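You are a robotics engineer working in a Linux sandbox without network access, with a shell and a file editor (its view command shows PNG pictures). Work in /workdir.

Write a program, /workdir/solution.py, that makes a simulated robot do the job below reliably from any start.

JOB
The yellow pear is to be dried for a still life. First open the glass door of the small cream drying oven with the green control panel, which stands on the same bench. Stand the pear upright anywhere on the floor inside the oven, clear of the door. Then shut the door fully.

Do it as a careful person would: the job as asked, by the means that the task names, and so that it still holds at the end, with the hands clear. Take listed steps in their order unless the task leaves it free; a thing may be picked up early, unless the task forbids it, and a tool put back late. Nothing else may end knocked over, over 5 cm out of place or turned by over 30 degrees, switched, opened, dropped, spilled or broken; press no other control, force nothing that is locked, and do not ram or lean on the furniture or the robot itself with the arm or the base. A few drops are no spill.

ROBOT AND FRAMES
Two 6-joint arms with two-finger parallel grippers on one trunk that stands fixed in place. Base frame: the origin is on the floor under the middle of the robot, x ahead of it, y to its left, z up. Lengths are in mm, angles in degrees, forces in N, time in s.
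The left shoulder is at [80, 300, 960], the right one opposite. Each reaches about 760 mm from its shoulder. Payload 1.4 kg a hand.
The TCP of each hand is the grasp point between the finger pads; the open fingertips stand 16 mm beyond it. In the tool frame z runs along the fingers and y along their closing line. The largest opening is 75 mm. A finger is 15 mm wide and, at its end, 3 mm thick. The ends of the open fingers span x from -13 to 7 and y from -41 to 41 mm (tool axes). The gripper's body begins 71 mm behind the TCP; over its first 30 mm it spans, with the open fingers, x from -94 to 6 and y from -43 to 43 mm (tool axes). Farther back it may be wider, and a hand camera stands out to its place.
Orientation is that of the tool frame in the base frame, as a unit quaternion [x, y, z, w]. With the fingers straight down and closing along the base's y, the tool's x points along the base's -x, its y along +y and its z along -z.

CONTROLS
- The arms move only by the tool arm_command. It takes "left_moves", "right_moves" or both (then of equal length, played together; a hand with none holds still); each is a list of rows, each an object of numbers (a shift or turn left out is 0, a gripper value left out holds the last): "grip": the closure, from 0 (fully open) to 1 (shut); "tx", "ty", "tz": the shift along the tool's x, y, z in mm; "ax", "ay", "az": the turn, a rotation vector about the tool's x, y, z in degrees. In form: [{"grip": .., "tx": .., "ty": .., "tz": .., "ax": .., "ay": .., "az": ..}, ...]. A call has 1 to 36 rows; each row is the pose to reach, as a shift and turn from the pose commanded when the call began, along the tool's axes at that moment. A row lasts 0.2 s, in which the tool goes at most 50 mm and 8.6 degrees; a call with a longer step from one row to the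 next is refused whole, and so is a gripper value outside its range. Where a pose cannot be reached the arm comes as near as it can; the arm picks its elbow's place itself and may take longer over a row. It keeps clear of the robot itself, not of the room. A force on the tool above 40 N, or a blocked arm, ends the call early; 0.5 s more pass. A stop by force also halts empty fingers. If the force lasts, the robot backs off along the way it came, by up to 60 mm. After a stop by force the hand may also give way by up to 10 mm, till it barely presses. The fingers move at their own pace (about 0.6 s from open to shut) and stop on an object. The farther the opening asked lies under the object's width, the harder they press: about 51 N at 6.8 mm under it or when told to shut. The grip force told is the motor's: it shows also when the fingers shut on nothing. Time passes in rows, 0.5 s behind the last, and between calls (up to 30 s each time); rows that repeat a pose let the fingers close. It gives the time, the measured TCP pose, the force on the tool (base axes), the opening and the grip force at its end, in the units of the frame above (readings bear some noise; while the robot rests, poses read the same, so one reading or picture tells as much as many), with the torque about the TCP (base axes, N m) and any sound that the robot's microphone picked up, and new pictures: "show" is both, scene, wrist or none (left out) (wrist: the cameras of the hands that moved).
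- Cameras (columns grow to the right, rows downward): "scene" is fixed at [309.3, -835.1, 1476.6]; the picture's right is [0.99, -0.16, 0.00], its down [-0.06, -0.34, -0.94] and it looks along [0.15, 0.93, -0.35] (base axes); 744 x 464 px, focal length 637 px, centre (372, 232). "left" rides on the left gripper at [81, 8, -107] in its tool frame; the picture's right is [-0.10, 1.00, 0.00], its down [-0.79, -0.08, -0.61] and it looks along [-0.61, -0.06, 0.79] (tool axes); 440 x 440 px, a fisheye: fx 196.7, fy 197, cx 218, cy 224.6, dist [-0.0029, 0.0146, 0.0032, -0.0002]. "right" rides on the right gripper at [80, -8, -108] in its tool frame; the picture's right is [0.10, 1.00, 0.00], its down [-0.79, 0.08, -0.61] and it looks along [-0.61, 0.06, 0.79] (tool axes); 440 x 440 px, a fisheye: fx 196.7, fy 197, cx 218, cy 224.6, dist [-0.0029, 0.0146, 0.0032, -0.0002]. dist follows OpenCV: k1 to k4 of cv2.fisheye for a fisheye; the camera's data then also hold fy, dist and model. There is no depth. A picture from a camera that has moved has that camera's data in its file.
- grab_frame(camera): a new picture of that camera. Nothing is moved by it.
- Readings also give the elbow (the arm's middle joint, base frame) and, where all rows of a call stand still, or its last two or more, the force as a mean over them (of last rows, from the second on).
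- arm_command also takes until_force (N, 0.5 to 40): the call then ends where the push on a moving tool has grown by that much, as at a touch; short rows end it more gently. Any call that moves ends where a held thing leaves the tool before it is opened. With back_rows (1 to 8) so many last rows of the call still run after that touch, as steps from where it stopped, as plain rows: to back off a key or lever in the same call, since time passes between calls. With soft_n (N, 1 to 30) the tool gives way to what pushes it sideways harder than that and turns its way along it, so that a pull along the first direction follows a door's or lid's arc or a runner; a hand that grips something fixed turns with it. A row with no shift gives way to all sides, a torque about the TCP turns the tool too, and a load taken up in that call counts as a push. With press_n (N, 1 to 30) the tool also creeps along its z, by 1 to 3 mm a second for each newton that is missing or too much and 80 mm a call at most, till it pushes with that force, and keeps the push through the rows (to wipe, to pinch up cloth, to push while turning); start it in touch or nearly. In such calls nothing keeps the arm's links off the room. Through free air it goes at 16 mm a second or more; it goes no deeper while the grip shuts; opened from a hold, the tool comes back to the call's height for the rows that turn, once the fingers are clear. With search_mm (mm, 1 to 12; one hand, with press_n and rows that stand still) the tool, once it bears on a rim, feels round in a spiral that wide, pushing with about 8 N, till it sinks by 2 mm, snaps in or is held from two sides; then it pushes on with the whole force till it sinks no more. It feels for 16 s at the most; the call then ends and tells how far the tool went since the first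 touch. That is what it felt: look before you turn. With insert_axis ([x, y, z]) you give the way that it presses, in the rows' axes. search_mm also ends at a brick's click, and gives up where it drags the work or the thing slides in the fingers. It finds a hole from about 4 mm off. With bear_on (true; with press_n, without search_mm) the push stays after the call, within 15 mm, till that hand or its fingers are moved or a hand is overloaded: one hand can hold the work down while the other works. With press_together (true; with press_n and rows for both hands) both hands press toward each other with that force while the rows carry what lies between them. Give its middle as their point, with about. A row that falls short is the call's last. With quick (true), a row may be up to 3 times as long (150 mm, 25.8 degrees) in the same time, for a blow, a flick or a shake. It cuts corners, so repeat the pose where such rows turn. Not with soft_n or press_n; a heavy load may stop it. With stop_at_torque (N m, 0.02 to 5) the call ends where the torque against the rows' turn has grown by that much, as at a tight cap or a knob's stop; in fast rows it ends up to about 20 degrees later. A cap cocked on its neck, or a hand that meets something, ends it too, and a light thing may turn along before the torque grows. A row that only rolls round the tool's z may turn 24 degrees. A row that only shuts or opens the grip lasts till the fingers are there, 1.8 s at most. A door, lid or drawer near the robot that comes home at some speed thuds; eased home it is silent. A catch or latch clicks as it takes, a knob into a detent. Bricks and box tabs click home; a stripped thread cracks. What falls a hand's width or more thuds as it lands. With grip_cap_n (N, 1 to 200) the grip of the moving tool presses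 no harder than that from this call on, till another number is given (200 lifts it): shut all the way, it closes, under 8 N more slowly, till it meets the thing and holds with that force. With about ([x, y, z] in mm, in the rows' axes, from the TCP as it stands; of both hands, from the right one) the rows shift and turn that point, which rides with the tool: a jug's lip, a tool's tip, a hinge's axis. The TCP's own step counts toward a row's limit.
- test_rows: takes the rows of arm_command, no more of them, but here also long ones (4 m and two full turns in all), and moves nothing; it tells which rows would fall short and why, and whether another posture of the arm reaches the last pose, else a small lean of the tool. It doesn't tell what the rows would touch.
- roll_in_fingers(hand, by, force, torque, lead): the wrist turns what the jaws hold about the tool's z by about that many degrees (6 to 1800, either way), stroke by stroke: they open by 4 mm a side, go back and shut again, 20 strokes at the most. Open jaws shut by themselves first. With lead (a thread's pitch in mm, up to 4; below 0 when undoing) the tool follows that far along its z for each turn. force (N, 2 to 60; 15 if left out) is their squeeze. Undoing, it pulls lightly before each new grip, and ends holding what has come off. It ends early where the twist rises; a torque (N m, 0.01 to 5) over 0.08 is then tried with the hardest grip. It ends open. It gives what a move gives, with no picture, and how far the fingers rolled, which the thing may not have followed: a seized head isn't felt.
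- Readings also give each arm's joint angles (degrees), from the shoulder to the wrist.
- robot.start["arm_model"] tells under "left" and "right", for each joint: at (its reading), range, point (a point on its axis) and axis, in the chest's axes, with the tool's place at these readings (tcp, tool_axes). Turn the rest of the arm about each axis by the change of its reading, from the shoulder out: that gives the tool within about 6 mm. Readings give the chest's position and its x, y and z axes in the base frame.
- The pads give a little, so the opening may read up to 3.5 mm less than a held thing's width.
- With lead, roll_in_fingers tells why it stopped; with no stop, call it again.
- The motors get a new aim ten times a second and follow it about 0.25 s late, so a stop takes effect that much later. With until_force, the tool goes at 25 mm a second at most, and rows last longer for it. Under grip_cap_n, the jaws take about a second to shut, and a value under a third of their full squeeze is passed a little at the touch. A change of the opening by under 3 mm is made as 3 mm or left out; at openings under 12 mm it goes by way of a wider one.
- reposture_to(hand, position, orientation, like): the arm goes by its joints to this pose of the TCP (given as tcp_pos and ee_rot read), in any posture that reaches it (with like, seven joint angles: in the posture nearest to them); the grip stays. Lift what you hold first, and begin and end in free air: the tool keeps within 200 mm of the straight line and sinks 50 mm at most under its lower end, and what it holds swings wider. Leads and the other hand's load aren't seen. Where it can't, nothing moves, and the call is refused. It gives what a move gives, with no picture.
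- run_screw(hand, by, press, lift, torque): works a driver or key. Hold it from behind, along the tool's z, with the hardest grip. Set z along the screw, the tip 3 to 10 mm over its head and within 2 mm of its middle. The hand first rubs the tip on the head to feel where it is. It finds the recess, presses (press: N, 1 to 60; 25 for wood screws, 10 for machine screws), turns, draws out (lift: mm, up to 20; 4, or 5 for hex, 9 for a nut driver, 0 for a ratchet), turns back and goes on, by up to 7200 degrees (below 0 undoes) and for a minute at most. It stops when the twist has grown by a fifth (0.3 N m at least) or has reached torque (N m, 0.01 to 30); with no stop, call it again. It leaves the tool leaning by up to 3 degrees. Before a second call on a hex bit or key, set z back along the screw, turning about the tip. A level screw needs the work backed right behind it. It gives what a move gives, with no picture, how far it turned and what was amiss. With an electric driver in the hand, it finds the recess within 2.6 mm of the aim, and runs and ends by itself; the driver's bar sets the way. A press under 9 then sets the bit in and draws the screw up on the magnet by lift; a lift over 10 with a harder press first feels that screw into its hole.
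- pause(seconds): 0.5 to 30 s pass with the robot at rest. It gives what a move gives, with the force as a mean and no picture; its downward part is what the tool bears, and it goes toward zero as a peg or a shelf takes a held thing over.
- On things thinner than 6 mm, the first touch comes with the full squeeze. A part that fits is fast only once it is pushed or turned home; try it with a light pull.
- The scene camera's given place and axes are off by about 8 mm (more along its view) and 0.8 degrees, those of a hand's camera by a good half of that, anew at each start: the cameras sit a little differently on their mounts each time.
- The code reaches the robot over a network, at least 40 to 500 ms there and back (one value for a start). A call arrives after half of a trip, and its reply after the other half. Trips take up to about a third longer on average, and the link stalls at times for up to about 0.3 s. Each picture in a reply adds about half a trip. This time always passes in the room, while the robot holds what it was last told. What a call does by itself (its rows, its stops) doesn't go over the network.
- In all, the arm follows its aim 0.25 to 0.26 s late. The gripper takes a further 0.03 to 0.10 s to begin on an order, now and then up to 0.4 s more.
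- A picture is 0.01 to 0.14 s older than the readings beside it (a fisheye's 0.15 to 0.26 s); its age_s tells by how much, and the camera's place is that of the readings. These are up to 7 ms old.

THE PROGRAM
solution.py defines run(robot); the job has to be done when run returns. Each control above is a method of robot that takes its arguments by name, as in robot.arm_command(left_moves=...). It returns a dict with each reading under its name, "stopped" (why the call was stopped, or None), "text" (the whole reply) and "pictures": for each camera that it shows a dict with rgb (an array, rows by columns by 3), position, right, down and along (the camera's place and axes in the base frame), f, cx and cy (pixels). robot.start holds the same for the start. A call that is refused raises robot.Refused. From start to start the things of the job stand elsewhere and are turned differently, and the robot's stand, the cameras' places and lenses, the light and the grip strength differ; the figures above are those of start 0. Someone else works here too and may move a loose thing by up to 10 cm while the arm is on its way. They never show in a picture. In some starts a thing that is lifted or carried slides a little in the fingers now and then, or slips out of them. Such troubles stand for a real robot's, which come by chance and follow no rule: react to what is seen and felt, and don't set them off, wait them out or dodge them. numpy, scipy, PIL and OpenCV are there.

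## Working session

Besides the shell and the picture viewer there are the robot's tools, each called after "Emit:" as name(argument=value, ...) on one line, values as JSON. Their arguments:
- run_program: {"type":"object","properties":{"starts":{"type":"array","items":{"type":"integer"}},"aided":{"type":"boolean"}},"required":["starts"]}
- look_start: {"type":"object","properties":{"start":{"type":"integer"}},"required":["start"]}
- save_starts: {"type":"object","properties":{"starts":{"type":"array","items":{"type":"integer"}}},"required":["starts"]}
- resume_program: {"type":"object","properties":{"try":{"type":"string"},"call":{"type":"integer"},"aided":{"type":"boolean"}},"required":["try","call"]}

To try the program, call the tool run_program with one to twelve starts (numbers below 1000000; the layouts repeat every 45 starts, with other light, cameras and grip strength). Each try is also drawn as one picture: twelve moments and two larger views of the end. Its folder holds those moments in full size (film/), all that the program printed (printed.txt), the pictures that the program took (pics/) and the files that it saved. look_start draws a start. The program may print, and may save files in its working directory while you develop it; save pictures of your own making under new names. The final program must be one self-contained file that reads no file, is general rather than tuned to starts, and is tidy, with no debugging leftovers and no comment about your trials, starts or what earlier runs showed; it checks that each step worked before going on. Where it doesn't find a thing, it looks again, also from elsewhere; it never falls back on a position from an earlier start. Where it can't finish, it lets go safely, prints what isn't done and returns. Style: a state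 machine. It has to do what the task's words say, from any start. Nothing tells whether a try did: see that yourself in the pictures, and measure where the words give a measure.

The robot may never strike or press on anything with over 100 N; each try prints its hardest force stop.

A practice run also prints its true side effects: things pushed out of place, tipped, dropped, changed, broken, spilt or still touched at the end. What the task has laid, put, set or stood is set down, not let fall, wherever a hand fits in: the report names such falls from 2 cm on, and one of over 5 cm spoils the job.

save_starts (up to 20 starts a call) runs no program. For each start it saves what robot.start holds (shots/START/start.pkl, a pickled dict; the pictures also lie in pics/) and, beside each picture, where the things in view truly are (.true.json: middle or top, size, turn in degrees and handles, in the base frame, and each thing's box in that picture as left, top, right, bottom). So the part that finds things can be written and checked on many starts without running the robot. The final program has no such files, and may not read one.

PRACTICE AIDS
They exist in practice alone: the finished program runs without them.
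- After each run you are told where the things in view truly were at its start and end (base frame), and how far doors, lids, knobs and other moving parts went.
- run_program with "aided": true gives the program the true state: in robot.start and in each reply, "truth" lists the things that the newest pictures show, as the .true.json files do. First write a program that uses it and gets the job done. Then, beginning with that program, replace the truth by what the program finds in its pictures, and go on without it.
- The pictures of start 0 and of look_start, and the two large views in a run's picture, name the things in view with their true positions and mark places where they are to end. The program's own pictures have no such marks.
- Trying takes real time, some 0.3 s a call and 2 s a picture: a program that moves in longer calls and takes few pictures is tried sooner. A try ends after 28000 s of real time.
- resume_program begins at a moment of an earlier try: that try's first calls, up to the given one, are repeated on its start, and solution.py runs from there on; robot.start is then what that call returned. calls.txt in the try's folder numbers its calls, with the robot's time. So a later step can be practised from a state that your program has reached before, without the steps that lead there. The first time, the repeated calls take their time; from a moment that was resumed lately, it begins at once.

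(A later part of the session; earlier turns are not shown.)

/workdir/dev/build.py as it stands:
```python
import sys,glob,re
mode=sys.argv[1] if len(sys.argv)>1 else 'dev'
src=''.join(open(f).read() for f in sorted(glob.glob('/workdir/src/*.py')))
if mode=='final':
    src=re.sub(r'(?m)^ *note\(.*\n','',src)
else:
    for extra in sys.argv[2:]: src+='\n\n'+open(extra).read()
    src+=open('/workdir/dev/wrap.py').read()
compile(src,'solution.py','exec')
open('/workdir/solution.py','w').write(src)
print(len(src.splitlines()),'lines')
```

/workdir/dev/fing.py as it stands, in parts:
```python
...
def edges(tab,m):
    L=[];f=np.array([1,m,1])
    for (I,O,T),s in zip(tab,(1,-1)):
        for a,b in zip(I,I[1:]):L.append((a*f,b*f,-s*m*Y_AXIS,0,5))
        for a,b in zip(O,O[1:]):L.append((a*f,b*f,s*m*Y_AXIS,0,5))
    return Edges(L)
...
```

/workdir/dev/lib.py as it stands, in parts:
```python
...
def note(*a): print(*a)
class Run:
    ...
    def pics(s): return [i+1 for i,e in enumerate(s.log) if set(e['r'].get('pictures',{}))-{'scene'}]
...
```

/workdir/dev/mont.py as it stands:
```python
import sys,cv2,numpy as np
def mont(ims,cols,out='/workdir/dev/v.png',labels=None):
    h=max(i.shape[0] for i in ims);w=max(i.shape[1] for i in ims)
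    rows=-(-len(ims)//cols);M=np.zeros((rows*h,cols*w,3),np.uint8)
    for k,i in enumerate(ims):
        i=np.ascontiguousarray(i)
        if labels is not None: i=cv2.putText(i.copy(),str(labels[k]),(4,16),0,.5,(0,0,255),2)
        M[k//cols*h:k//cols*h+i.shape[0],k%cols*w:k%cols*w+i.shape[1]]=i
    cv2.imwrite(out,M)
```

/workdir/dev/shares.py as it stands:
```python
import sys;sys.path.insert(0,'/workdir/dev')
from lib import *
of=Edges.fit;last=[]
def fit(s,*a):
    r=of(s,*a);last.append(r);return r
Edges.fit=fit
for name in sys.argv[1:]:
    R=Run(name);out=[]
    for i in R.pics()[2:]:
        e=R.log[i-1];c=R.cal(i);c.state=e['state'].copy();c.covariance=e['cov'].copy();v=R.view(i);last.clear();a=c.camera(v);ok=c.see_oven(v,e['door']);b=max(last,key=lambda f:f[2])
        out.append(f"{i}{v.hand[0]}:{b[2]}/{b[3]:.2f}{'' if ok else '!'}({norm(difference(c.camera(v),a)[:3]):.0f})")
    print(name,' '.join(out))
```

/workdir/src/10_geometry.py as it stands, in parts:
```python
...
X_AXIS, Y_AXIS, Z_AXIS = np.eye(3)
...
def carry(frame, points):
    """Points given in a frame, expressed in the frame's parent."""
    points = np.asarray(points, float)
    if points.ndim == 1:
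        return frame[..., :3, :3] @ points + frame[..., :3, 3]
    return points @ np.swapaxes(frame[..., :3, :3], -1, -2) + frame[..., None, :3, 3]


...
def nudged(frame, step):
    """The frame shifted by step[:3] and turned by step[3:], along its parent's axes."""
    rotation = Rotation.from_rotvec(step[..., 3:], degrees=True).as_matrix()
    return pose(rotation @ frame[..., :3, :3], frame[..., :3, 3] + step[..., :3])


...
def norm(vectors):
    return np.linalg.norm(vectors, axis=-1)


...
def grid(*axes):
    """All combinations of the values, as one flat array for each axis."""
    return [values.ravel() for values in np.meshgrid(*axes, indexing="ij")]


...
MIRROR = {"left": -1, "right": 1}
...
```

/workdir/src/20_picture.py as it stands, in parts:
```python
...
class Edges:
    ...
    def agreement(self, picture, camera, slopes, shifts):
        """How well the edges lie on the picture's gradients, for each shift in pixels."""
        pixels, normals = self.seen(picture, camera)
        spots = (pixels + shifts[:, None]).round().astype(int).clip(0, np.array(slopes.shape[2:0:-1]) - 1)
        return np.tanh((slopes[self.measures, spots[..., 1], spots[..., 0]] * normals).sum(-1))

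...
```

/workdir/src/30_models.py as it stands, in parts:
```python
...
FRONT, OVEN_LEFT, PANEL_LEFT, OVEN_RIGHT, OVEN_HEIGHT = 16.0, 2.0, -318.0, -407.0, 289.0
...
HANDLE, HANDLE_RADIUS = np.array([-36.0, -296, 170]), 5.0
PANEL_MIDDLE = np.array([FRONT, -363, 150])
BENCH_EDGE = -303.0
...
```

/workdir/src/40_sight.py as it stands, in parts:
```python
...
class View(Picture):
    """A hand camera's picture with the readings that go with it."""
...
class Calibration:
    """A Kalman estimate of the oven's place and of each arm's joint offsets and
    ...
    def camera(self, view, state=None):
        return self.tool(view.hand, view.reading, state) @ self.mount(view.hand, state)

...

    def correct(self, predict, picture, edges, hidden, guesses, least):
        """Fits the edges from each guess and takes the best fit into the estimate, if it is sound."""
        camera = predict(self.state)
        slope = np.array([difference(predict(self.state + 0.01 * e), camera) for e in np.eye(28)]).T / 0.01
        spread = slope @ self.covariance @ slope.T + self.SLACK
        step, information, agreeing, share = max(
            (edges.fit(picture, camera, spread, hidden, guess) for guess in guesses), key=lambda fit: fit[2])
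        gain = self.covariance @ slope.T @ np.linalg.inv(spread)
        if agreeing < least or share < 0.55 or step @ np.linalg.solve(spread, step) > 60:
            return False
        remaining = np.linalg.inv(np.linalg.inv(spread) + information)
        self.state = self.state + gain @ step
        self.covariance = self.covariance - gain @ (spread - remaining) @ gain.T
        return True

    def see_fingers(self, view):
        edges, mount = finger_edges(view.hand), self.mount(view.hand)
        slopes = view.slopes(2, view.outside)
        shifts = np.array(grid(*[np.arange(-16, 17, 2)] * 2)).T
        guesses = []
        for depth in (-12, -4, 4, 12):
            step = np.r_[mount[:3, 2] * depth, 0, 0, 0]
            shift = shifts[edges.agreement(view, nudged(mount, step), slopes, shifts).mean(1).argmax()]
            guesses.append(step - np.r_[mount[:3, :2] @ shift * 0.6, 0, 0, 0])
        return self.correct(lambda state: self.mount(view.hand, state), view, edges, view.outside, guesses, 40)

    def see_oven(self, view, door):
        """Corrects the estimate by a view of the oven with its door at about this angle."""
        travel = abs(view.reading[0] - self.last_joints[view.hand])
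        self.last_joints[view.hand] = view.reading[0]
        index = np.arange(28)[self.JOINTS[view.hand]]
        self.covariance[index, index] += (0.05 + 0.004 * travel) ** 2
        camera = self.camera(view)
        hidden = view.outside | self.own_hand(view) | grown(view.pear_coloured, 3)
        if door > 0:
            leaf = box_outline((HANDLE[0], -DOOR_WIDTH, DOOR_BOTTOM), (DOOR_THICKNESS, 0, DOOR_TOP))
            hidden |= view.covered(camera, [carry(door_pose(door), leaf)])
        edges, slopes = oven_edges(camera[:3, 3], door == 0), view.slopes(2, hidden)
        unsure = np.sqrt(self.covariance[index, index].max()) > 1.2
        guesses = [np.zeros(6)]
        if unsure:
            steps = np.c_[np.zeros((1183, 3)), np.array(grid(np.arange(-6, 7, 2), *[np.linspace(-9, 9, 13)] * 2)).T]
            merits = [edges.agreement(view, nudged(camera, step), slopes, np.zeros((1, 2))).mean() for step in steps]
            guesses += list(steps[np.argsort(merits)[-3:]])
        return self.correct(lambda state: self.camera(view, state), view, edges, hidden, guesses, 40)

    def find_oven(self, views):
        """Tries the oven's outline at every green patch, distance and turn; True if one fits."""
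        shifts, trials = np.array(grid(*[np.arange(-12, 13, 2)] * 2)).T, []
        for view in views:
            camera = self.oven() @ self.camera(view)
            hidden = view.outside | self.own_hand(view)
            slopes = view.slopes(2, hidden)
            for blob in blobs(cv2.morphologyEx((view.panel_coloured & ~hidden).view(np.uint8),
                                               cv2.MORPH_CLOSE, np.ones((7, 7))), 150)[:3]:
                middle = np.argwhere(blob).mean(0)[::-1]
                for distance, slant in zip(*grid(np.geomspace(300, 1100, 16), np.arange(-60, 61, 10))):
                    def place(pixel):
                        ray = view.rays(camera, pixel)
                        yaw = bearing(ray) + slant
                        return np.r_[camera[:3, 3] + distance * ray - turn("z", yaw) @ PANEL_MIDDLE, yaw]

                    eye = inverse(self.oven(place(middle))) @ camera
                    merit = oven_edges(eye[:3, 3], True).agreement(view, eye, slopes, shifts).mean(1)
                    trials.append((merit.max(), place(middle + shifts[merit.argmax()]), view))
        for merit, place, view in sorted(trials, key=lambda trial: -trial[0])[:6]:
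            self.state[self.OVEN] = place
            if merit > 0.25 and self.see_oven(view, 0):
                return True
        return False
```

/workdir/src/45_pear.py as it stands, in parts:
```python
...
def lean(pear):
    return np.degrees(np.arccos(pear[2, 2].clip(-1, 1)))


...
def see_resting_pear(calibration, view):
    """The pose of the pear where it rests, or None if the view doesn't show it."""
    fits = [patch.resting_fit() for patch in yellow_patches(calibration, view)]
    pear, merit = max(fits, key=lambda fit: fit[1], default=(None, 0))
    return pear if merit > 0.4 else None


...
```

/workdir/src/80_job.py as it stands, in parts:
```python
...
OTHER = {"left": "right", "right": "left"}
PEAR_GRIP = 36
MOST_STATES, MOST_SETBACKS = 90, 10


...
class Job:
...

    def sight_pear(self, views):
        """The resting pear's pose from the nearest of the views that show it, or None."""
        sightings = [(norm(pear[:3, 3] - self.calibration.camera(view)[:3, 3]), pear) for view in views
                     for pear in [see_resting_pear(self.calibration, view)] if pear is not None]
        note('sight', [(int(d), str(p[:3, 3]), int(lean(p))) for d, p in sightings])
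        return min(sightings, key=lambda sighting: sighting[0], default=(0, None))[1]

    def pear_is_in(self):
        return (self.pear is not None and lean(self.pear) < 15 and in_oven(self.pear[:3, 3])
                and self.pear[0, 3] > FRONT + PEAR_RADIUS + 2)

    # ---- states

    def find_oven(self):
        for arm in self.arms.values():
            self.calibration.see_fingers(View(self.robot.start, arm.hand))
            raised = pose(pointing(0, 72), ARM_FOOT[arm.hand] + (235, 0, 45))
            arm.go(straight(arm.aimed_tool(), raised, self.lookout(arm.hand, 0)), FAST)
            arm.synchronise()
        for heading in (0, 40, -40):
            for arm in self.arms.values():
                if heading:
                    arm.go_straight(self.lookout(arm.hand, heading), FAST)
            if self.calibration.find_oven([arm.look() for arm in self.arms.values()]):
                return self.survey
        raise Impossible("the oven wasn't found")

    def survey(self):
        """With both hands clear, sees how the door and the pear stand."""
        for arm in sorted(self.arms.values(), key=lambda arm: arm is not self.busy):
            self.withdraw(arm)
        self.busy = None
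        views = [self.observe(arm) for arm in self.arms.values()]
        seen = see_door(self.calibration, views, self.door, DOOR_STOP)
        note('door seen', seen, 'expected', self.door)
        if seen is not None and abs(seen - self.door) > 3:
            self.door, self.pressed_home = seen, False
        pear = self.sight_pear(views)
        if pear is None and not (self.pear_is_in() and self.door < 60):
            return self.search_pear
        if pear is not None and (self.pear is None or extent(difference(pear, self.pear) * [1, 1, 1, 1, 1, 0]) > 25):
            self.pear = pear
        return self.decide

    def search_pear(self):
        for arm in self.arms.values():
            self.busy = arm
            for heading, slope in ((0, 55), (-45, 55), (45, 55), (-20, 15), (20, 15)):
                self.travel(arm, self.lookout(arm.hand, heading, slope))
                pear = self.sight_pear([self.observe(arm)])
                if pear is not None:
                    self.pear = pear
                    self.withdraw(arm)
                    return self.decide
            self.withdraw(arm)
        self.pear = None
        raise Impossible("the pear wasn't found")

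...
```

View /workdir/dev/v.png

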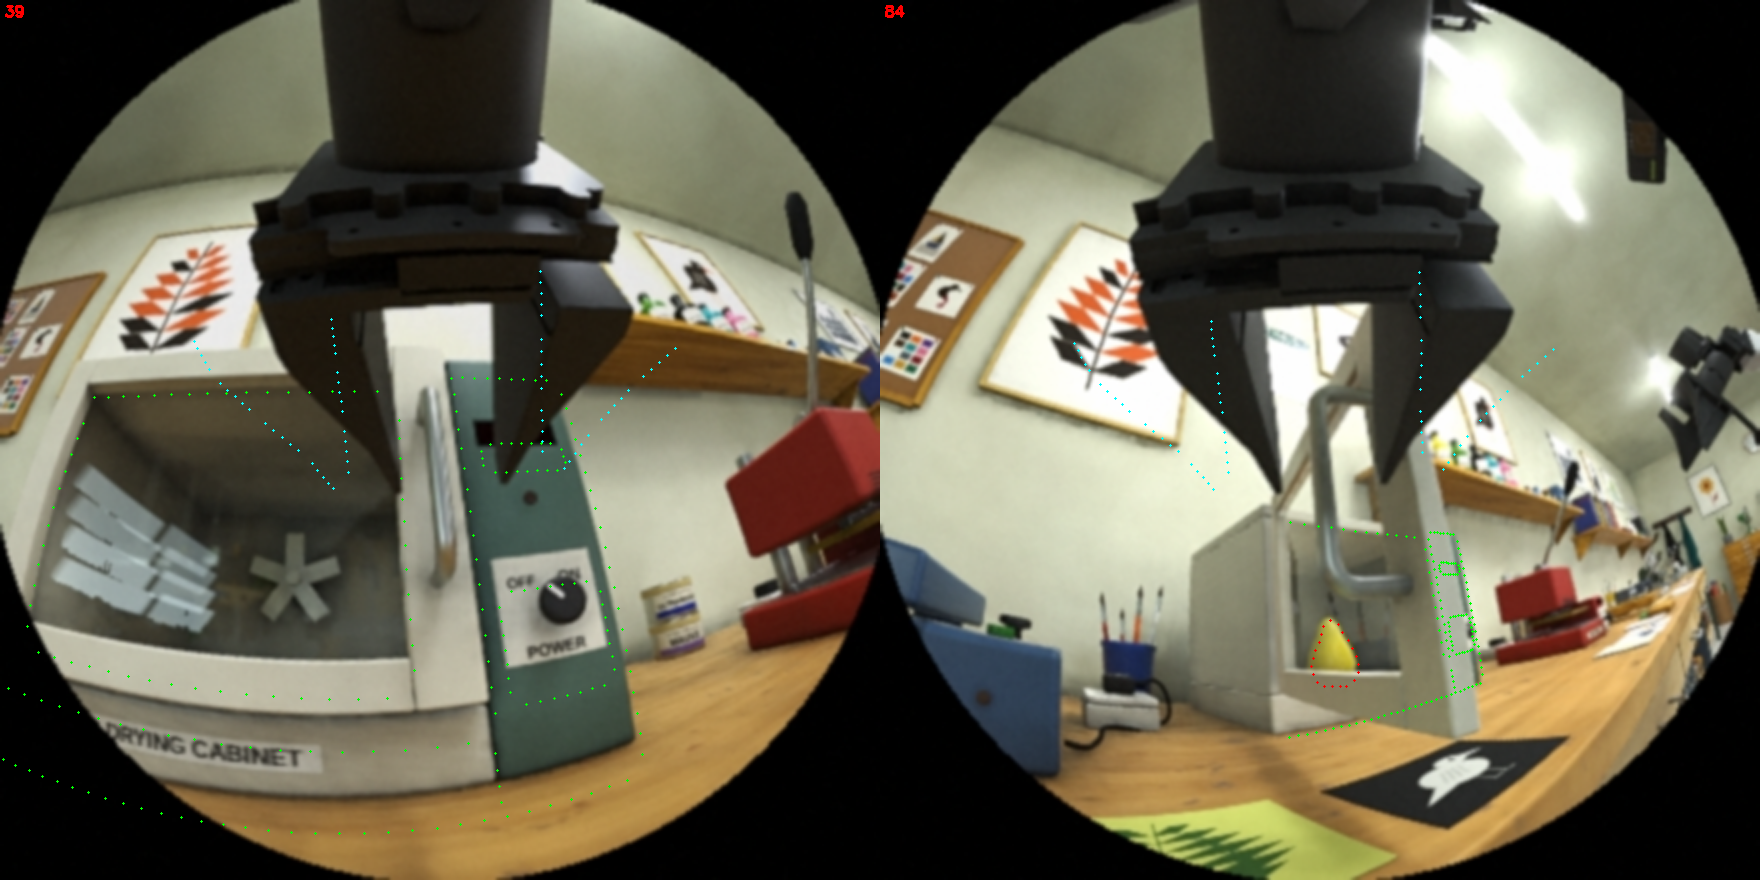

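```bash
cd /workdir; python - <<'E'
import re
p='src/40_sight.py';s=open(p).read()
s=s.replace('''        """Fits the edges from each guess and takes the best fit into the estimate, if it is sound."""''','''        """Fits the edges from each guess and takes the best fit into the estimate, if it is sound.
        Returns how many edge points agree with it, or 0."""''')
s=s.replace("def correct(self, predict, picture, edges, hidden, guesses, least):","def correct(self, predict, picture, edges, hidden, guesses):")
s=s.replace('''        if agreeing < least or share < 0.55 or step @ np.linalg.solve(spread, step) > 60:
            return False''','''        if agreeing < 40 or share < 0.68 or step @ np.linalg.solve(spread, step) > 60:
            return 0''')
s=s.replace('''@ gain.T
        return True''','''@ gain.T
        return agreeing''')
s=s.replace("view.outside, guesses, 40)","view.outside, guesses)")
a=s.index("        index = np.arange(28)[self.JOINTS[view.hand]]");b=s.index("        camera = self.camera(view)\n        hidden")
s=s[:a]+'''        drift = np.zeros(28)
        drift[self.JOINTS[view.hand]] = 0.05 + 0.004 * travel
        self.covariance = self.covariance + np.diag(drift ** 2)
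'''+s[b:]
a=s.index("        unsure = np.sqrt");b=s.index("    def find_oven")
s=s[:a]+'''        steps = np.array(grid([0], [0], [0], np.arange(-6, 7, 3), *[np.linspace(-9, 9, 13)] * 2)).T
        merits = [edges.agreement(view, nudged(camera, step), slopes, np.zeros((1, 2))).mean() for step in steps]
        guesses = [np.zeros(6), *steps[np.argsort(merits)[-3:]]]
        return self.correct(lambda state: self.camera(view, state), view, edges, hidden, guesses)

'''+s[b:]
a=s.index("        for merit, place, view in sorted(trials")
s=s[:a]+'''        before = self.state, self.covariance
        fits = [(0, *before)]
        for _, place, view in sorted(trials, key=lambda trial: -trial[0])[:8]:
            self.state, self.covariance = np.r_[place, before[0][len(place):]], before[1]
            fits.append((self.see_oven(view, 0), self.state, self.covariance))
        agreeing, self.state, self.covariance = max(fits, key=lambda fit: fit[0])
        return agreeing > 100
'''
s=s.replace("np.arange(-12, 13, 2)] * 2)).T, []","np.arange(-16, 17, 2)] * 2)).T, []")
open(p,'w').write(s)
p='src/30_models.py';s=open(p).read()
s=s.replace("PANEL_MIDDLE = np.array([FRONT, -363, 150])","PANEL_MIDDLE = np.array([FRONT, -363, 190])")
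open(p,'w').write(s)
p='src/80_job.py';s=open(p).read()
a=s.index("    def sight_pear");b=s.index("    def pear_is_in")
s=s[:a]+'''    def sight_pear(self, views):
        """The resting pear's pose from the nearest of the views that show it, or None.
        A view from afar only confirms the known pose, unless it clearly differs."""
        sightings = [(norm(pear[:3, 3] - self.calibration.camera(view)[:3, 3]), pear) for view in views
                     for pear in [see_resting_pear(self.calibration, view)] if pear is not None]
        note('sight', [(int(d), str(p[:3, 3]), int(lean(p))) for d, p in sightings])
        distance, pear = min(sightings, key=lambda sighting: sighting[0], default=(0, None))
        if distance > FAR and self.pear is not None:
            if norm(carry(pear, 20 * Z_AXIS) - carry(self.pear, 20 * Z_AXIS)) < 0.06 * distance > 0 and abs(
                    lean(pear) - lean(self.pear)) < 30:
                return self.pear
        return pear

'''.replace(" < 0.06 * distance > 0 and abs(\n                    lean(pear) - lean(self.pear)) < 30:"," < 0.06 * distance:").replace("carry(pear, 20 * Z_AXIS) - carry(self.pear, 20 * Z_AXIS)","carry(pear, 50 * Z_AXIS) - carry(self.pear, 50 * Z_AXIS)")+s[b:]
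s=s.replace("PEAR_GRIP = 36\n","PEAR_GRIP = 36\nFAR = 330.0\n")
a=s.index("        pear = self.sight_pear(views)\n        if pear is None and not");b=s.index("    def search_pear")
s=s[:a]+'''        if self.pear_is_in() and self.door < 60:
            return self.decide
        pear = self.sight_pear(views)
        if pear is None:
            return self.search_pear
        self.pear = pear
        return self.decide

'''+s[b:]
open(p,'w').write(s)
E
python dev/shares.py 015_start0 015_start16
cat > dev/fo.py <<'E'
import sys;sys.path.insert(0,'/workdir/dev')
from lib import *
for n in sys.argv[1:]:
    R=Run(n);c=Calibration(R.start);f=[c.see_fingers(View(R.start,h)) for h in MIRROR];t=time.time()
    print(n,f,c.find_oven([R.view(i) for i in R.pics()[:2]]),c.state[:4],round(time.time()-t,1),[c.see_oven(R.view(i),0) for i in R.pics()[2:4]],c.state[:4])
E
python dev/fo.py 015_start0 015_start1 015_start16 014_start0
```

```text
015_start0 11l:176/0.91(18) 12r:149/0.90(1) 15r:128/0.96(16) 17r:120/0.97(2) 22r:78/0.95(2) 24r:34/1.00!(0) 32r:61/0.92(1) 35l:185/0.90(1) 36r:163/0.91(2) 39l:142/0.92(20) 42r:159/0.88(1) 51l:143/0.97(1) 52r:125/0.98(1) 55l:116/0.93(13) 57l:103/0.92(3) 62l:92/0.95(0) 64l:109/0.84(2) 66l:109/0.83(5) 77l:111/0.85(4) 80l:143/0.96(5) 81r:128/0.98(1) 84l:19/0.76!(0) 87r:128/0.98(1) 98l:179/0.90(1) 99r:166/0.92(0)
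015_start16 11l:176/0.90(5) 12r:158/0.91(15) 15r:95/0.90(7) 18l:178/0.90(0) 19r:171/0.93(1) 22l:120/0.83(17) 25r:154/0.85(0) 34l:142/0.97(0) 35r:122/0.94(1) 38l:114/0.93(10) 40l:102/0.96(2) 45l:91/1.00(1) 47l:109/0.84(3) 49l:99/0.78(3) 57l:112/0.86(1) 60l:142/0.97(4) 61r:129/0.96(1) 64l:4/1.00!(0) 67r:129/0.96(1) 78l:174/0.90(1) 79r:171/0.93(0)
015_start0 [np.int64(53), np.int64(60)] True [706.7 263.1 868.8  -0.9] 5.0 [np.int64(178), np.int64(149)] [710.6 259.6 872.1  -1.6]
015_start1 [np.int64(61), np.int64(53)] True [ 689.6 -119.3  852.9    0.6] 3.8 [np.int64(175), np.int64(203)] [ 696.1 -126.7  856.2   -0.1]
015_start16 [np.int64(60), np.int64(61)] True [704.1 233.  870.5   0.4] 4.1 [np.int64(176), np.int64(158)] [698.4 215.3 873.7  -1.3]Traceback (most recent call last):
  File "/workdir/dev/fo.py", line 4, in <module>
    R=Run(n);c=Calibration(R.start);f=[c.see_fingers(View(R.start,h)) for h in MIRROR];t=time.time()
  File "/workdir/dev/lib.py", line 14, in __init__
    s.dir=sorted(glob.glob(f'/workdir/runs/*{name}'))[-1];d=pickle.load(open(s.dir+'/log.pkl','rb'));s.start,s.log=d['start'],d['log']
                                                                        ~~~~^^^^^^^^^^^^^^^^^^^^^^^
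FileNotFoundError: [Errno 2] No such file or directory: '/workdir/runs/014_start0/log.pkl'
```

```bash
cd /workdir; python dev/build.py dev
```

```text
1494 lines
```

Emit:
run_program(starts=[1,2,3,5,17,18,20,21], aided=true)

```text
start 1: the program ran to its end; ended at 628 s after 241 calls; force stops 0; side effects: sill pear broken; picture: runs/016_start1/film.png
truly, at the start (base frame, mm): drying cabinet door middle [690.0, -286.0, 1050.0], turned to 0.0 degrees (shut 0.0, open 115.0); pear middle [516.0, -441.0, 928.0], turned 155.0 degrees; drying cabinet floor top [830.0, -280.0, 930.0], turned -90.0 degrees; orange polymer plate middle [461.0, 240.0, 881.0], turned -88.0 degrees; yellow polymer plate middle [461.0, 420.0, 881.0], turned -90.0 degrees; bird film negative middle [456.0, -115.0, 880.0], turned -91.0 degrees; cyanotype sheet middle [461.0, 60.0, 880.0], turned -90.0 degrees; cream coaster blank middle [456.0, -610.0, 882.0], turned -90.0 degrees; exposure unit start button middle [626.0, 150.0, 975.0], slid to -0.0 (shut 0.0, open 4.0); plate bench far left drawer middle [609.0, 127.0, 760.0], slid to 0.0 (shut 0.0, open 360.0); exposure unit middle [706.0, 300.0, 925.0], turned -90.0 degrees; plate bench left drawer middle [609.0, -558.0, 760.0], slid to 0.0 (shut 0.0, open 360.0); exposure unit lid middle [705.0, 351.0, 995.0], turned to -0.0 degrees (shut 0.0, open 92.0); drying cabinet power switch middle [685.0, -485.0, 980.0], turned to 0.0 degrees (shut 0.0, open 90.0); hare transfer film middle [451.0, -725.0, 880.0], turned -90.0 degrees
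truly, at the end (base frame, mm): drying cabinet door middle [690.0, -286.0, 1050.0], turned to 0.0 degrees (shut 0.0, open 115.0); pear middle [762.0, -291.0, 978.0], turned 173.0 degrees; drying cabinet floor top [830.0, -280.0, 930.0], turned -90.0 degrees; cyanotype sheet middle [461.0, 60.0, 880.0], turned -90.0 degrees; orange polymer plate middle [461.0, 240.0, 881.0], turned -88.0 degrees; bird film negative middle [456.0, -115.0, 880.0], turned -91.0 degrees; cream coaster blank middle [456.0, -610.0, 882.0], turned -90.0 degrees; exposure unit start button middle [626.0, 150.0, 975.0], slid to -0.0 (shut 0.0, open 4.0); yellow polymer plate middle [461.0, 420.0, 881.0], turned -90.0 degrees
truly, parts that move: drying cabinet door turns from 0 (shut) to 115 (open) degrees: 0 at the start, 0 to 87.7 on the way, 0 at the end; exposure unit start button slides from 0 (shut) to 4 (open) mm: -0 at the start, -0 to -0 on the way, -0 at the end; plate bench far left drawer slides from 0 (shut) to 360 (open) mm: 0 at the start, 0 to 0 on the way, 0 at the end; plate bench left drawer slides from 0 (shut) to 360 (open) mm: 0 at the start, 0 to 0 on the way, 0 at the end; exposure unit lid turns from 0 (shut) to 92 (open) degrees: -0 at the start, -0 to -0 on the way, -0 at the end; drying cabinet power switch turns from 0 (shut) to 90 (open) degrees: 0 at the start, 0 to 0 on the way, 0 at the end; heat press die slides from 0 (shut) to 24 (open) mm: 0 at the start, 0 to 0 on the way, 0 at the end; drying cabinet fan turns from 0 (shut) to 360 (open) degrees: -0 at the start, -0 to -0 on the way, -0 at the end
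Setback in take_pear: the pear has been moved
Setback in carry_pear: the pear sits askew in the fingers
Setback in carry_pear: the pear sits askew in the fingers
Setback in carry_pear: the pear sits askew in the fingers
Setback in carry_pear: no free way for the right arm
Setback in take_pear: the pear has been moved
Setback in take_pear: the pear has been moved
Setback in carry_pear: the pear sits askew in the fingers
Done: the pear stands in the oven and the door is shut.

start 2: the program ran to its end; ended at 398 s after 131 calls; force stops 11, the hardest at 40 N; side effects: none; picture: runs/016_start2/film.png
truly, at the start (base frame, mm): drying cabinet door middle [690.0, 114.0, 1050.0], turned to 0.0 degrees (shut 0.0, open 115.0); pear middle [471.0, -45.0, 928.0], turned 171.0 degrees; hare transfer film middle [451.0, -325.0, 880.0], turned -90.0 degrees; bird film negative middle [456.0, 285.0, 880.0], turned -91.0 degrees; cream coaster blank middle [456.0, -210.0, 882.0], turned -90.0 degrees; boat transfer film middle [451.0, -435.0, 880.0], turned -90.0 degrees; cyanotype sheet middle [461.0, 460.0, 880.0], turned -90.0 degrees; white coaster blank middle [478.0, -548.0, 882.0], turned 0.0 degrees; plate bench left drawer middle [609.0, -158.0, 760.0], slid to 0.0 (shut 0.0, open 360.0); orange polymer plate middle [461.0, 640.0, 881.0], turned -88.0 degrees; heat press die middle [656.0, -450.0, 964.0], slid to 0.0 (shut 0.0, open 24.0); heat press power switch middle [576.0, -588.0, 920.0], turned to 0.0 degrees (shut 0.0, open 90.0); screen squeegee middle [458.0, -670.0, 891.0], turned -90.0 degrees; plate bench far left drawer middle [609.0, 527.0, 760.0], slid to 0.0 (shut 0.0, open 360.0); exposure unit start button middle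 [626.0, 550.0, 975.0], slid to -0.0 (shut 0.0, open 4.0); heat press middle [689.0, -492.0, 990.0], turned -90.0 degrees
truly, at the end (base frame, mm): drying cabinet door middle [690.0, 114.0, 1050.0], turned to 0.0 degrees (shut 0.0, open 115.0); pear middle [471.0, -45.0, 928.0], turned 171.0 degrees; drying cabinet floor top [830.0, 120.0, 930.0], turned -90.0 degrees; cream coaster blank middle [456.0, -210.0, 882.0], turned -90.0 degrees; bird film negative middle [456.0, 285.0, 880.0], turned -91.0 degrees; hare transfer film middle [451.0, -325.0, 880.0], turned -90.0 degrees; boat transfer film middle [451.0, -435.0, 880.0], turned -90.0 degrees; cyanotype sheet middle [461.0, 460.0, 880.0], turned -90.0 degrees; heat press lever middle [593.0, -450.0, 1194.0], turned to -0.0 degrees (shut 0.0, open 42.0)
truly, parts that move: drying cabinet door turns from 0 (shut) to 115 (open) degrees: 0 at the start, 0 to 0 on the way, 0 at the end; plate bench left drawer slides from 0 (shut) to 360 (open) mm: 0 at the start, 0 to 0 on the way, 0 at the end; heat press die slides from 0 (shut) to 24 (open) mm: 0 at the start, 0 to 0 on the way, 0 at the end; heat press power switch turns from 0 (shut) to 90 (open) degrees: 0 at the start, 0 to 0 on the way, 0 at the end; plate bench far left drawer slides from 0 (shut) to 360 (open) mm: 0 at the start, 0 to 0 on the way, 0 at the end; exposure unit start button slides from 0 (shut) to 4 (open) mm: -0 at the start, -0 to -0 on the way, -0 at the end; drying cabinet power switch turns from 0 (shut) to 90 (open) degrees: 0 at the start, 0 to 0 on the way, 0 at the end; heat press lever turns from 0 (shut) to 42 (open) degrees: -0 at the start, -0 to -0 on the way, -0 at the end
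Setback in take_handle: the left arm was stopped in row 5 (left hand): the force on the tool passed its limit at 40 N (the readings are from after the stop); the commanded pose is now the measured one
Setback in take_handle: the left arm was stopped in row 4 (left hand): the force on the tool passed its limit at 40 N (the readings are from after the stop); the commanded pose is now the measured one
Setback in take_handle: the left arm was stopped in row 4 (left hand): the force on the tool passed its limit at 40 N (the readings are from after the stop); the commanded pose is now the measured one
Setback in take_handle: the left arm was stopped in row 6 (left hand): the force on the tool passed its limit at 40 N (the readings are from after the stop); the commanded pose is now the measured one
Setback in take_handle: the left arm was stopped in row 8 (left hand): the force on the tool passed its limit at 40 N (the readings are from after the stop); the commanded pose is now the measured one
Setback in take_handle: the left arm was stopped in row 4 (left hand): the force on the tool passed its limit at 40 N (the readings are from after the stop); the commanded pose is now the measured one
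Setback in take_handle: the left arm was stopped in row 6 (left hand): the force on the tool passed its limit at 40 N (the readings are from after the stop); the commanded pose is now the measured one
Setback in take_handle: the left arm was stopped in row 6 (left hand): the force on the tool passed its limit at 40 N (the readings are from after the stop); the commanded pose is now the measured one
Setback in take_handle: the left arm was stopped in row 6 (left hand): the force on the tool passed its limit at 40 N (the readings are from after the stop); the commanded pose is now the measured one
Setback in take_handle: the left arm was stopped in row 5 (left hand): the force on the tool passed its limit at 40 N (the readings are from after the stop); the commanded pose is now the measured one
Setback in take_handle: the left arm was stopped in row 5 (left hand): the force on the tool passed its limit at 40 N (the readings are from after the stop); the commanded pose is now the measured one
Not done, as too many tries have failed: the pear doesn't stand in the oven.

start 3: the program ran to its end; ended at 445 s after 153 calls; force stops 0; side effects: none; picture: runs/016_start3/film.png
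truly, at the start (base frame, mm): drying cabinet door middle [690.0, 114.0, 1050.0], turned to 0.0 degrees (shut 0.0, open 115.0); pear middle [433.0, 5.0, 928.0], turned -1.0 degrees; hare transfer film middle [451.0, -325.0, 880.0], turned -90.0 degrees; bird film negative middle [456.0, 285.0, 880.0], turned -91.0 degrees; cream coaster blank middle [456.0, -210.0, 882.0], turned -90.0 degrees; boat transfer film middle [451.0, -435.0, 880.0], turned -90.0 degrees; cyanotype sheet middle [461.0, 460.0, 880.0], turned -90.0 degrees; white coaster blank middle [478.0, -548.0, 882.0], turned 0.0 degrees; plate bench left drawer middle [609.0, -158.0, 760.0], slid to 0.0 (shut 0.0, open 360.0); orange polymer plate middle [461.0, 640.0, 881.0], turned -88.0 degrees; heat press die middle [656.0, -450.0, 964.0], slid to 0.0 (shut 0.0, open 24.0); heat press power switch middle [576.0, -588.0, 920.0], turned to 0.0 degrees (shut 0.0, open 90.0); plate bench far left drawer middle [609.0, 527.0, 760.0], slid to 0.0 (shut 0.0, open 360.0); screen squeegee middle [458.0, -670.0, 891.0], turned -90.0 degrees; exposure unit start button middle [626.0, 550.0, 975.0], slid to -0.0 (shut 0.0, open 4.0); heat press middle [689.0, -492.0, 990.0], turned -90.0 degrees
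truly, at the end (base frame, mm): drying cabinet door middle [690.0, 114.0, 1050.0], turned to 0.0 degrees (shut 0.0, open 115.0); pear middle [433.0, 5.0, 928.0], turned -1.0 degrees; drying cabinet floor top [830.0, 120.0, 930.0], turned -90.0 degrees; cream coaster blank middle [456.0, -210.0, 882.0], turned -90.0 degrees; bird film negative middle [456.0, 285.0, 880.0], turned -91.0 degrees; hare transfer film middle [451.0, -325.0, 880.0], turned -90.0 degrees; boat transfer film middle [451.0, -435.0, 880.0], turned -90.0 degrees; cyanotype sheet middle [461.0, 460.0, 880.0], turned -90.0 degrees; heat press lever middle [593.0, -450.0, 1194.0], turned to -0.0 degrees (shut 0.0, open 42.0)
truly, parts that move: drying cabinet door turns from 0 (shut) to 115 (open) degrees: 0 at the start, 0 to 0 on the way, 0 at the end; plate bench left drawer slides from 0 (shut) to 360 (open) mm: 0 at the start, 0 to 0 on the way, 0 at the end; heat press die slides from 0 (shut) to 24 (open) mm: 0 at the start, 0 to 0 on the way, 0 at the end; heat press power switch turns from 0 (shut) to 90 (open) degrees: 0 at the start, 0 to 0 on the way, 0 at the end; plate bench far left drawer slides from 0 (shut) to 360 (open) mm: 0 at the start, 0 to 0 on the way, 0 at the end; exposure unit start button slides from 0 (shut) to 4 (open) mm: -0 at the start, -0 to -0 on the way, -0 at the end; drying cabinet power switch turns from 0 (shut) to 90 (open) degrees: 0 at the start, 0 to 0 on the way, 0 at the end; heat press lever turns from 0 (shut) to 42 (open) degrees: -0 at the start, -0 to -0 on the way, -0 at the end
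Setback in take_handle: the pear has been moved
Setback in take_handle: the pear has been moved
Setback in take_handle: the pear has been moved
Setback in take_handle: the pear has been moved
Setback in take_handle: the pear has been moved
Setback in take_handle: the pear has been moved
Setback in take_handle: the pear has been moved
Setback in take_handle: the pear has been moved
Setback in take_handle: the pear has been moved
Setback in take_handle: the pear has been moved
Setback in take_handle: the pear has been moved
Not done, as too many tries have failed: the pear doesn't stand in the oven.

start 5: the program ran to its end; ended at 308 s after 107 calls; force stops 0; side effects: none; picture: runs/016_start5/film.png
truly, at the start (base frame, mm): drying cabinet door middle [690.0, 114.0, 1050.0], turned to 0.0 degrees (shut 0.0, open 115.0); pear middle [440.0, 27.0, 928.0], turned -121.0 degrees; hare transfer film middle [451.0, -325.0, 880.0], turned -90.0 degrees; bird film negative middle [456.0, 285.0, 880.0], turned -91.0 degrees; cream coaster blank middle [456.0, -210.0, 882.0], turned -90.0 degrees; boat transfer film middle [451.0, -435.0, 880.0], turned -90.0 degrees; cyanotype sheet middle [461.0, 460.0, 880.0], turned -90.0 degrees; white coaster blank middle [478.0, -548.0, 882.0], turned 0.0 degrees; plate bench left drawer middle [609.0, -158.0, 760.0], slid to 0.0 (shut 0.0, open 360.0); orange polymer plate middle [461.0, 640.0, 881.0], turned -88.0 degrees; heat press die middle [656.0, -450.0, 964.0], slid to 0.0 (shut 0.0, open 24.0); heat press power switch middle [576.0, -588.0, 920.0], turned to 0.0 degrees (shut 0.0, open 90.0); screen squeegee middle [458.0, -670.0, 891.0], turned -90.0 degrees; plate bench far left drawer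 middle [609.0, 527.0, 760.0], slid to 0.0 (shut 0.0, open 360.0); exposure unit start button middle [626.0, 550.0, 975.0], slid to -0.0 (shut 0.0, open 4.0); heat press middle [689.0, -492.0, 990.0], turned -90.0 degrees
truly, at the end (base frame, mm): drying cabinet door middle [690.0, 114.0, 1050.0], turned to 0.0 degrees (shut 0.0, open 115.0); pear middle [761.0, 152.0, 979.0], turned -109.0 degrees; drying cabinet floor top [830.0, 120.0, 930.0], turned -90.0 degrees; bird film negative middle [456.0, 285.0, 880.0], turned -91.0 degrees; cream coaster blank middle [456.0, -210.0, 882.0], turned -90.0 degrees; hare transfer film middle [451.0, -325.0, 880.0], turned -90.0 degrees; cyanotype sheet middle [461.0, 460.0, 880.0], turned -90.0 degrees; boat transfer film middle [451.0, -435.0, 880.0], turned -90.0 degrees; heat press lever middle [593.0, -450.0, 1194.0], turned to -0.0 degrees (shut 0.0, open 42.0)
truly, parts that move: drying cabinet door turns from 0 (shut) to 115 (open) degrees: 0 at the start, 0 to 103.2 on the way, 0 at the end; plate bench left drawer slides from 0 (shut) to 360 (open) mm: 0 at the start, 0 to 0 on the way, 0 at the end; heat press die slides from 0 (shut) to 24 (open) mm: 0 at the start, 0 to 0 on the way, 0 at the end; heat press power switch turns from 0 (shut) to 90 (open) degrees: 0 at the start, 0 to 0 on the way, 0 at the end; plate bench far left drawer slides from 0 (shut) to 360 (open) mm: 0 at the start, 0 to 0 on the way, 0 at the end; exposure unit start button slides from 0 (shut) to 4 (open) mm: -0 at the start, -0 to -0 on the way, -0 at the end; drying cabinet power switch turns from 0 (shut) to 90 (open) degrees: 0 at the start, 0 to 0 on the way, 0 at the end; heat press lever turns from 0 (shut) to 42 (open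) degrees: -0 at the start, -0 to -0 on the way, -0 at the end
Setback in take_pear: the pear has been moved
Done: the pear stands in the oven and the door is shut.

start 17: the program ran to its end; ended at 233 s after 79 calls; force stops 0; side effects: sill pear tipped; pear was let fall 3 cm into its place; picture: runs/016_start17/film.png
truly, at the start (base frame, mm): drying cabinet door middle [690.0, 64.0, 1050.0], turned to 0.0 degrees (shut 0.0, open 115.0); pear middle [430.0, -63.0, 928.0], turned 178.0 degrees; cream coaster blank middle [456.0, -260.0, 882.0], turned -90.0 degrees; hare transfer film middle [451.0, -375.0, 880.0], turned -90.0 degrees; bird film negative middle [456.0, 235.0, 880.0], turned -91.0 degrees; cyanotype sheet middle [461.0, 410.0, 880.0], turned -90.0 degrees; boat transfer film middle [451.0, -485.0, 880.0], turned -90.0 degrees; orange polymer plate middle [461.0, 590.0, 881.0], turned -88.0 degrees; plate bench left drawer middle [609.0, -208.0, 760.0], slid to 0.0 (shut 0.0, open 360.0); white coaster blank middle [478.0, -598.0, 882.0], turned 0.0 degrees; plate bench far left drawer middle [609.0, 477.0, 760.0], slid to 0.0 (shut 0.0, open 360.0); exposure unit start button middle [626.0, 500.0, 975.0], slid to -0.0 (shut 0.0, open 4.0); heat press die middle [656.0, -500.0, 964.0], slid to 0.0 (shut 0.0, open 24.0); drying cabinet power switch middle [685.0, -135.0, 980.0], turned to 0.0 degrees (shut 0.0, open 90.0); heat press power switch middle [576.0, -638.0, 920.0], turned to 0.0 degrees (shut 0.0, open 90.0); screen squeegee middle [458.0, -720.0, 891.0], turned -90.0 degrees
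truly, at the end (base frame, mm): drying cabinet door middle [526.0, 272.0, 1050.0], turned to 107.8 degrees (shut 0.0, open 115.0); pear middle [646.0, 100.0, 902.0], turned 37.0 degrees; drying cabinet floor top [830.0, 70.0, 930.0], turned -90.0 degrees; cream coaster blank middle [456.0, -260.0, 882.0], turned -90.0 degrees; bird film negative middle [456.0, 235.0, 880.0], turned -91.0 degrees; hare transfer film middle [451.0, -375.0, 880.0], turned -90.0 degrees; cyanotype sheet middle [461.0, 410.0, 880.0], turned -90.0 degrees; boat transfer film middle [451.0, -485.0, 880.0], turned -90.0 degrees; drying cabinet power switch middle [685.0, -135.0, 980.0], turned to 0.0 degrees (shut 0.0, open 90.0)
truly, parts that move: drying cabinet door turns from 0 (shut) to 115 (open) degrees: 0 at the start, 0 to 107.8 on the way, 107.8 at the end; plate bench left drawer slides from 0 (shut) to 360 (open) mm: 0 at the start, 0 to 0 on the way, 0 at the end; plate bench far left drawer slides from 0 (shut) to 360 (open) mm: 0 at the start, 0 to 0 on the way, 0 at the end; exposure unit start button slides from 0 (shut) to 4 (open) mm: -0 at the start, -0 to -0 on the way, -0 at the end; heat press die slides from 0 (shut) to 24 (open) mm: 0 at the start, 0 to 0 on the way, 0 at the end; drying cabinet power switch turns from 0 (shut) to 90 (open) degrees: 0 at the start, 0 to 0 on the way, 0 at the end; heat press power switch turns from 0 (shut) to 90 (open) degrees: 0 at the start, 0 to 0 on the way, 0 at the end; heat press lever turns from 0 (shut) to 42 (open) degrees: -0 at the start, -0 to -0 on the way, -0 at the end
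Setback in take_pear: the pear has been moved
Setback in carry_pear: the left arm was stopped in row 14 (left hand): the held thing left the tool; the commanded pose is now the measured one
Setback in carry_pear: no free way for the left arm
Not done, as no hand can take the pear where it is: the pear doesn't stand in the oven and the door isn't shut.

start 18: the program ran to its end; ended at 282 s after 102 calls; force stops 0; side effects: none; picture: runs/016_start18/film.png
truly, at the start (base frame, mm): drying cabinet door middle [640.0, 464.0, 1050.0], turned to 0.0 degrees (shut 0.0, open 115.0); pear middle [553.0, 302.0, 928.0], turned -55.0 degrees; screen squeegee middle [408.0, -320.0, 891.0], turned -90.0 degrees; white coaster blank middle [428.0, -198.0, 882.0], turned 0.0 degrees; cream coaster blank middle [406.0, 140.0, 882.0], turned -90.0 degrees; heat press power switch middle [526.0, -238.0, 920.0], turned to 0.0 degrees (shut 0.0, open 90.0); boat transfer film middle [401.0, -85.0, 880.0], turned -90.0 degrees; hare transfer film middle [401.0, 25.0, 880.0], turned -90.0 degrees; plate bench left drawer middle [559.0, 192.0, 760.0], slid to 0.0 (shut 0.0, open 360.0); plate bench right drawer middle [559.0, -493.0, 760.0], slid to 0.0 (shut 0.0, open 360.0); drying cabinet power switch middle [635.0, 265.0, 980.0], turned to 0.0 degrees (shut 0.0, open 90.0); bird film negative middle [406.0, 635.0, 880.0], turned -91.0 degrees; heat press die middle [606.0, -100.0, 964.0], slid to 0.0 (shut 0.0, open 24.0); heat press middle [639.0, -142.0, 990.0], turned -90.0 degrees; heat press lever middle [543.0, -100.0, 1194.0], turned to -0.0 degrees (shut 0.0, open 42.0)
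truly, at the end (base frame, mm): drying cabinet door middle [640.0, 464.0, 1050.0], turned to 0.0 degrees (shut 0.0, open 115.0); pear middle [721.0, 462.0, 979.0], turned -53.0 degrees; boat transfer film middle [401.0, -85.0, 880.0], turned -90.0 degrees; white coaster blank middle [428.0, -198.0, 882.0], turned 0.0 degrees; cream coaster blank middle [406.0, 140.0, 882.0], turned -90.0 degrees; heat press lever middle [543.0, -100.0, 1194.0], turned to -0.0 degrees (shut 0.0, open 42.0); hare transfer film middle [401.0, 25.0, 880.0], turned -90.0 degrees; screen squeegee middle [408.0, -320.0, 891.0], turned -90.0 degrees; heat press power switch middle [526.0, -238.0, 920.0], turned to 0.0 degrees (shut 0.0, open 90.0); drying cabinet power switch middle [635.0, 265.0, 980.0], turned to 0.0 degrees (shut 0.0, open 90.0); bird film negative middle [406.0, 635.0, 880.0], turned -91.0 degrees; heat press die middle [606.0, -100.0, 964.0], slid to 0.0 (shut 0.0, open 24.0)
truly, parts that move: drying cabinet door turns from 0 (shut) to 115 (open) degrees: 0 at the start, 0 to 69.1 on the way, 0 at the end; heat press power switch turns from 0 (shut) to 90 (open) degrees: 0 at the start, 0 to 0 on the way, 0 at the end; plate bench left drawer slides from 0 (shut) to 360 (open) mm: 0 at the start, 0 to 0 on the way, 0 at the end; plate bench right drawer slides from 0 (shut) to 360 (open) mm: 0 at the start, 0 to 0 on the way, 0 at the end; drying cabinet power switch turns from 0 (shut) to 90 (open) degrees: 0 at the start, 0 to 0 on the way, 0 at the end; heat press die slides from 0 (shut) to 24 (open) mm: 0 at the start, 0 to 0 on the way, 0 at the end; heat press lever turns from 0 (shut) to 42 (open) degrees: -0 at the start, -0 to -0 on the way, -0 at the end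; drying cabinet fan turns from 0 (shut) to 360 (open) degrees: -0 at the start, -0 to -0 on the way, -0 at the end
Setback in take_pear: the pear has been moved
Done: the pear stands in the oven and the door is shut.

start 20: the program ran to its end; ended at 616 s after 228 calls; force stops 0; side effects: none; picture: runs/016_start20/film.png
truly, at the start (base frame, mm): drying cabinet door middle [690.0, 314.0, 1050.0], turned to 0.0 degrees (shut 0.0, open 115.0); pear middle [530.0, 143.0, 928.0], turned 45.0 degrees; boat transfer film middle [451.0, -235.0, 880.0], turned -90.0 degrees; white coaster blank middle [478.0, -348.0, 882.0], turned 0.0 degrees; screen squeegee middle [458.0, -470.0, 891.0], turned -90.0 degrees; hare transfer film middle [451.0, -125.0, 880.0], turned -90.0 degrees; bird film negative middle [456.0, 485.0, 880.0], turned -91.0 degrees; heat press power switch middle [576.0, -388.0, 920.0], turned to 0.0 degrees (shut 0.0, open 90.0); cream coaster blank middle [456.0, -10.0, 882.0], turned -90.0 degrees; heat press die middle [656.0, -250.0, 964.0], slid to 0.0 (shut 0.0, open 24.0); cyanotype sheet middle [461.0, 660.0, 880.0], turned -90.0 degrees; heat press middle [689.0, -292.0, 990.0], turned -90.0 degrees; plate bench left drawer middle [609.0, 42.0, 760.0], slid to 0.0 (shut 0.0, open 360.0); heat press lever middle [593.0, -250.0, 1194.0], turned to -0.0 degrees (shut 0.0, open 42.0); drying cabinet power switch middle [685.0, 115.0, 980.0], turned to 0.0 degrees (shut 0.0, open 90.0)
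truly, at the end (base frame, mm): drying cabinet door middle [690.0, 314.0, 1050.0], turned to 0.0 degrees (shut 0.0, open 115.0); pear middle [755.0, 313.0, 978.0], turned 136.0 degrees; drying cabinet floor top [830.0, 320.0, 930.0], turned -90.0 degrees; hare transfer film middle [451.0, -125.0, 880.0], turned -90.0 degrees; boat transfer film middle [451.0, -235.0, 880.0], turned -90.0 degrees; cream coaster blank middle [456.0, -10.0, 882.0], turned -90.0 degrees; bird film negative middle [456.0, 485.0, 880.0], turned -91.0 degrees; heat press lever middle [593.0, -250.0, 1194.0], turned to -0.0 degrees (shut 0.0, open 42.0); white coaster blank middle [478.0, -348.0, 882.0], turned 0.0 degrees
truly, parts that move: drying cabinet door turns from 0 (shut) to 115 (open) degrees: 0 at the start, 0 to 83.8 on the way, 0 at the end; heat press power switch turns from 0 (shut) to 90 (open) degrees: 0 at the start, 0 to 0 on the way, 0 at the end; heat press die slides from 0 (shut) to 24 (open) mm: 0 at the start, 0 to 0 on the way, 0 at the end; plate bench left drawer slides from 0 (shut) to 360 (open) mm: 0 at the start, 0 to 0 on the way, 0 at the end; heat press lever turns from 0 (shut) to 42 (open) degrees: -0 at the start, -0 to -0 on the way, -0 at the end; drying cabinet power switch turns from 0 (shut) to 90 (open) degrees: 0 at the start, 0 to 0 on the way, 0 at the end; drying cabinet fan turns from 0 (shut) to 360 (open) degrees: -0 at the start, -0 to -0 on the way, -0 at the end; exposure unit start button slides from 0 (shut) to 4 (open) mm: -0 at the start, -0 to -0 on the way, -0 at the end
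Setback in carry_pear: no free way for the left arm
Setback in carry_pear: no free way for the left arm
Setback in carry_pear: no free way for the left arm
Done: the pear stands in the oven and the door is shut.

start 21: the program ran to its end; ended at 195 s after 71 calls; force stops 0; side effects: none; picture: runs/016_start21/film.png
truly, at the start (base frame, mm): drying cabinet door middle [639.0, -478.0, 1050.0], turned to 0.0 degrees (shut 0.0, open 115.0); pear middle [351.0, -505.0, 928.0], turned 49.0 degrees; cream coaster blank middle [245.0, -542.0, 882.0], turned -135.0 degrees; bird film negative middle [595.0, -192.0, 880.0], turned -136.0 degrees; plate bench left drawer middle [390.0, -613.0, 760.0], slid to 0.0 (shut 0.0, open 360.0); hare transfer film middle [160.0, -619.0, 880.0], turned -135.0 degrees; drying cabinet power switch middle [495.0, -615.0, 980.0], turned to 0.0 degrees (shut 0.0, open 90.0)
truly, at the end (base frame, mm): drying cabinet door middle [639.0, -478.0, 1050.0], turned to 0.0 degrees (shut 0.0, open 115.0); pear middle [689.0, -526.0, 979.0], turned 67.0 degrees; cream coaster blank middle [245.0, -542.0, 882.0], turned -135.0 degrees; hare transfer film middle [160.0, -619.0, 880.0], turned -135.0 degrees; drying cabinet power switch middle [495.0, -615.0, 980.0], turned to 0.0 degrees (shut 0.0, open 90.0); boat transfer film middle [82.0, -697.0, 880.0], turned -135.0 degrees; heat press lever middle [172.0, -808.0, 1194.0], turned to -0.0 degrees (shut 0.0, open 42.0); plate bench left drawer middle [390.0, -613.0, 760.0], slid to 0.0 (shut 0.0, open 360.0)
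truly, parts that move: drying cabinet door turns from 0 (shut) to 115 (open) degrees: 0 at the start, 0 to 72.2 on the way, 0 at the end; plate bench left drawer slides from 0 (shut) to 360 (open) mm: 0 at the start, 0 to 0 on the way, 0 at the end; drying cabinet power switch turns from 0 (shut) to 90 (open) degrees: 0 at the start, 0 to 0 on the way, 0 at the end; drying cabinet fan turns from 0 (shut) to 360 (open) degrees: -0 at the start, -0 to -0 on the way, -0 at the end; heat press die slides from 0 (shut) to 24 (open) mm: 0 at the start, 0 to 0 on the way, 0 at the end; heat press lever turns from 0 (shut) to 42 (open) degrees: -0 at the start, -0 to -0 on the way, -0 at the end; exposure unit timer dial turns from 0 (shut) to 270 (open) degrees: 0 at the start, 0 to 0 on the way, 0 at the end; exposure unit start button slides from 0 (shut) to 4 (open) mm: -0 at the start, -0 to -0 on the way, -0 at the end
Done: the pear stands in the oven and the door is shut.
```

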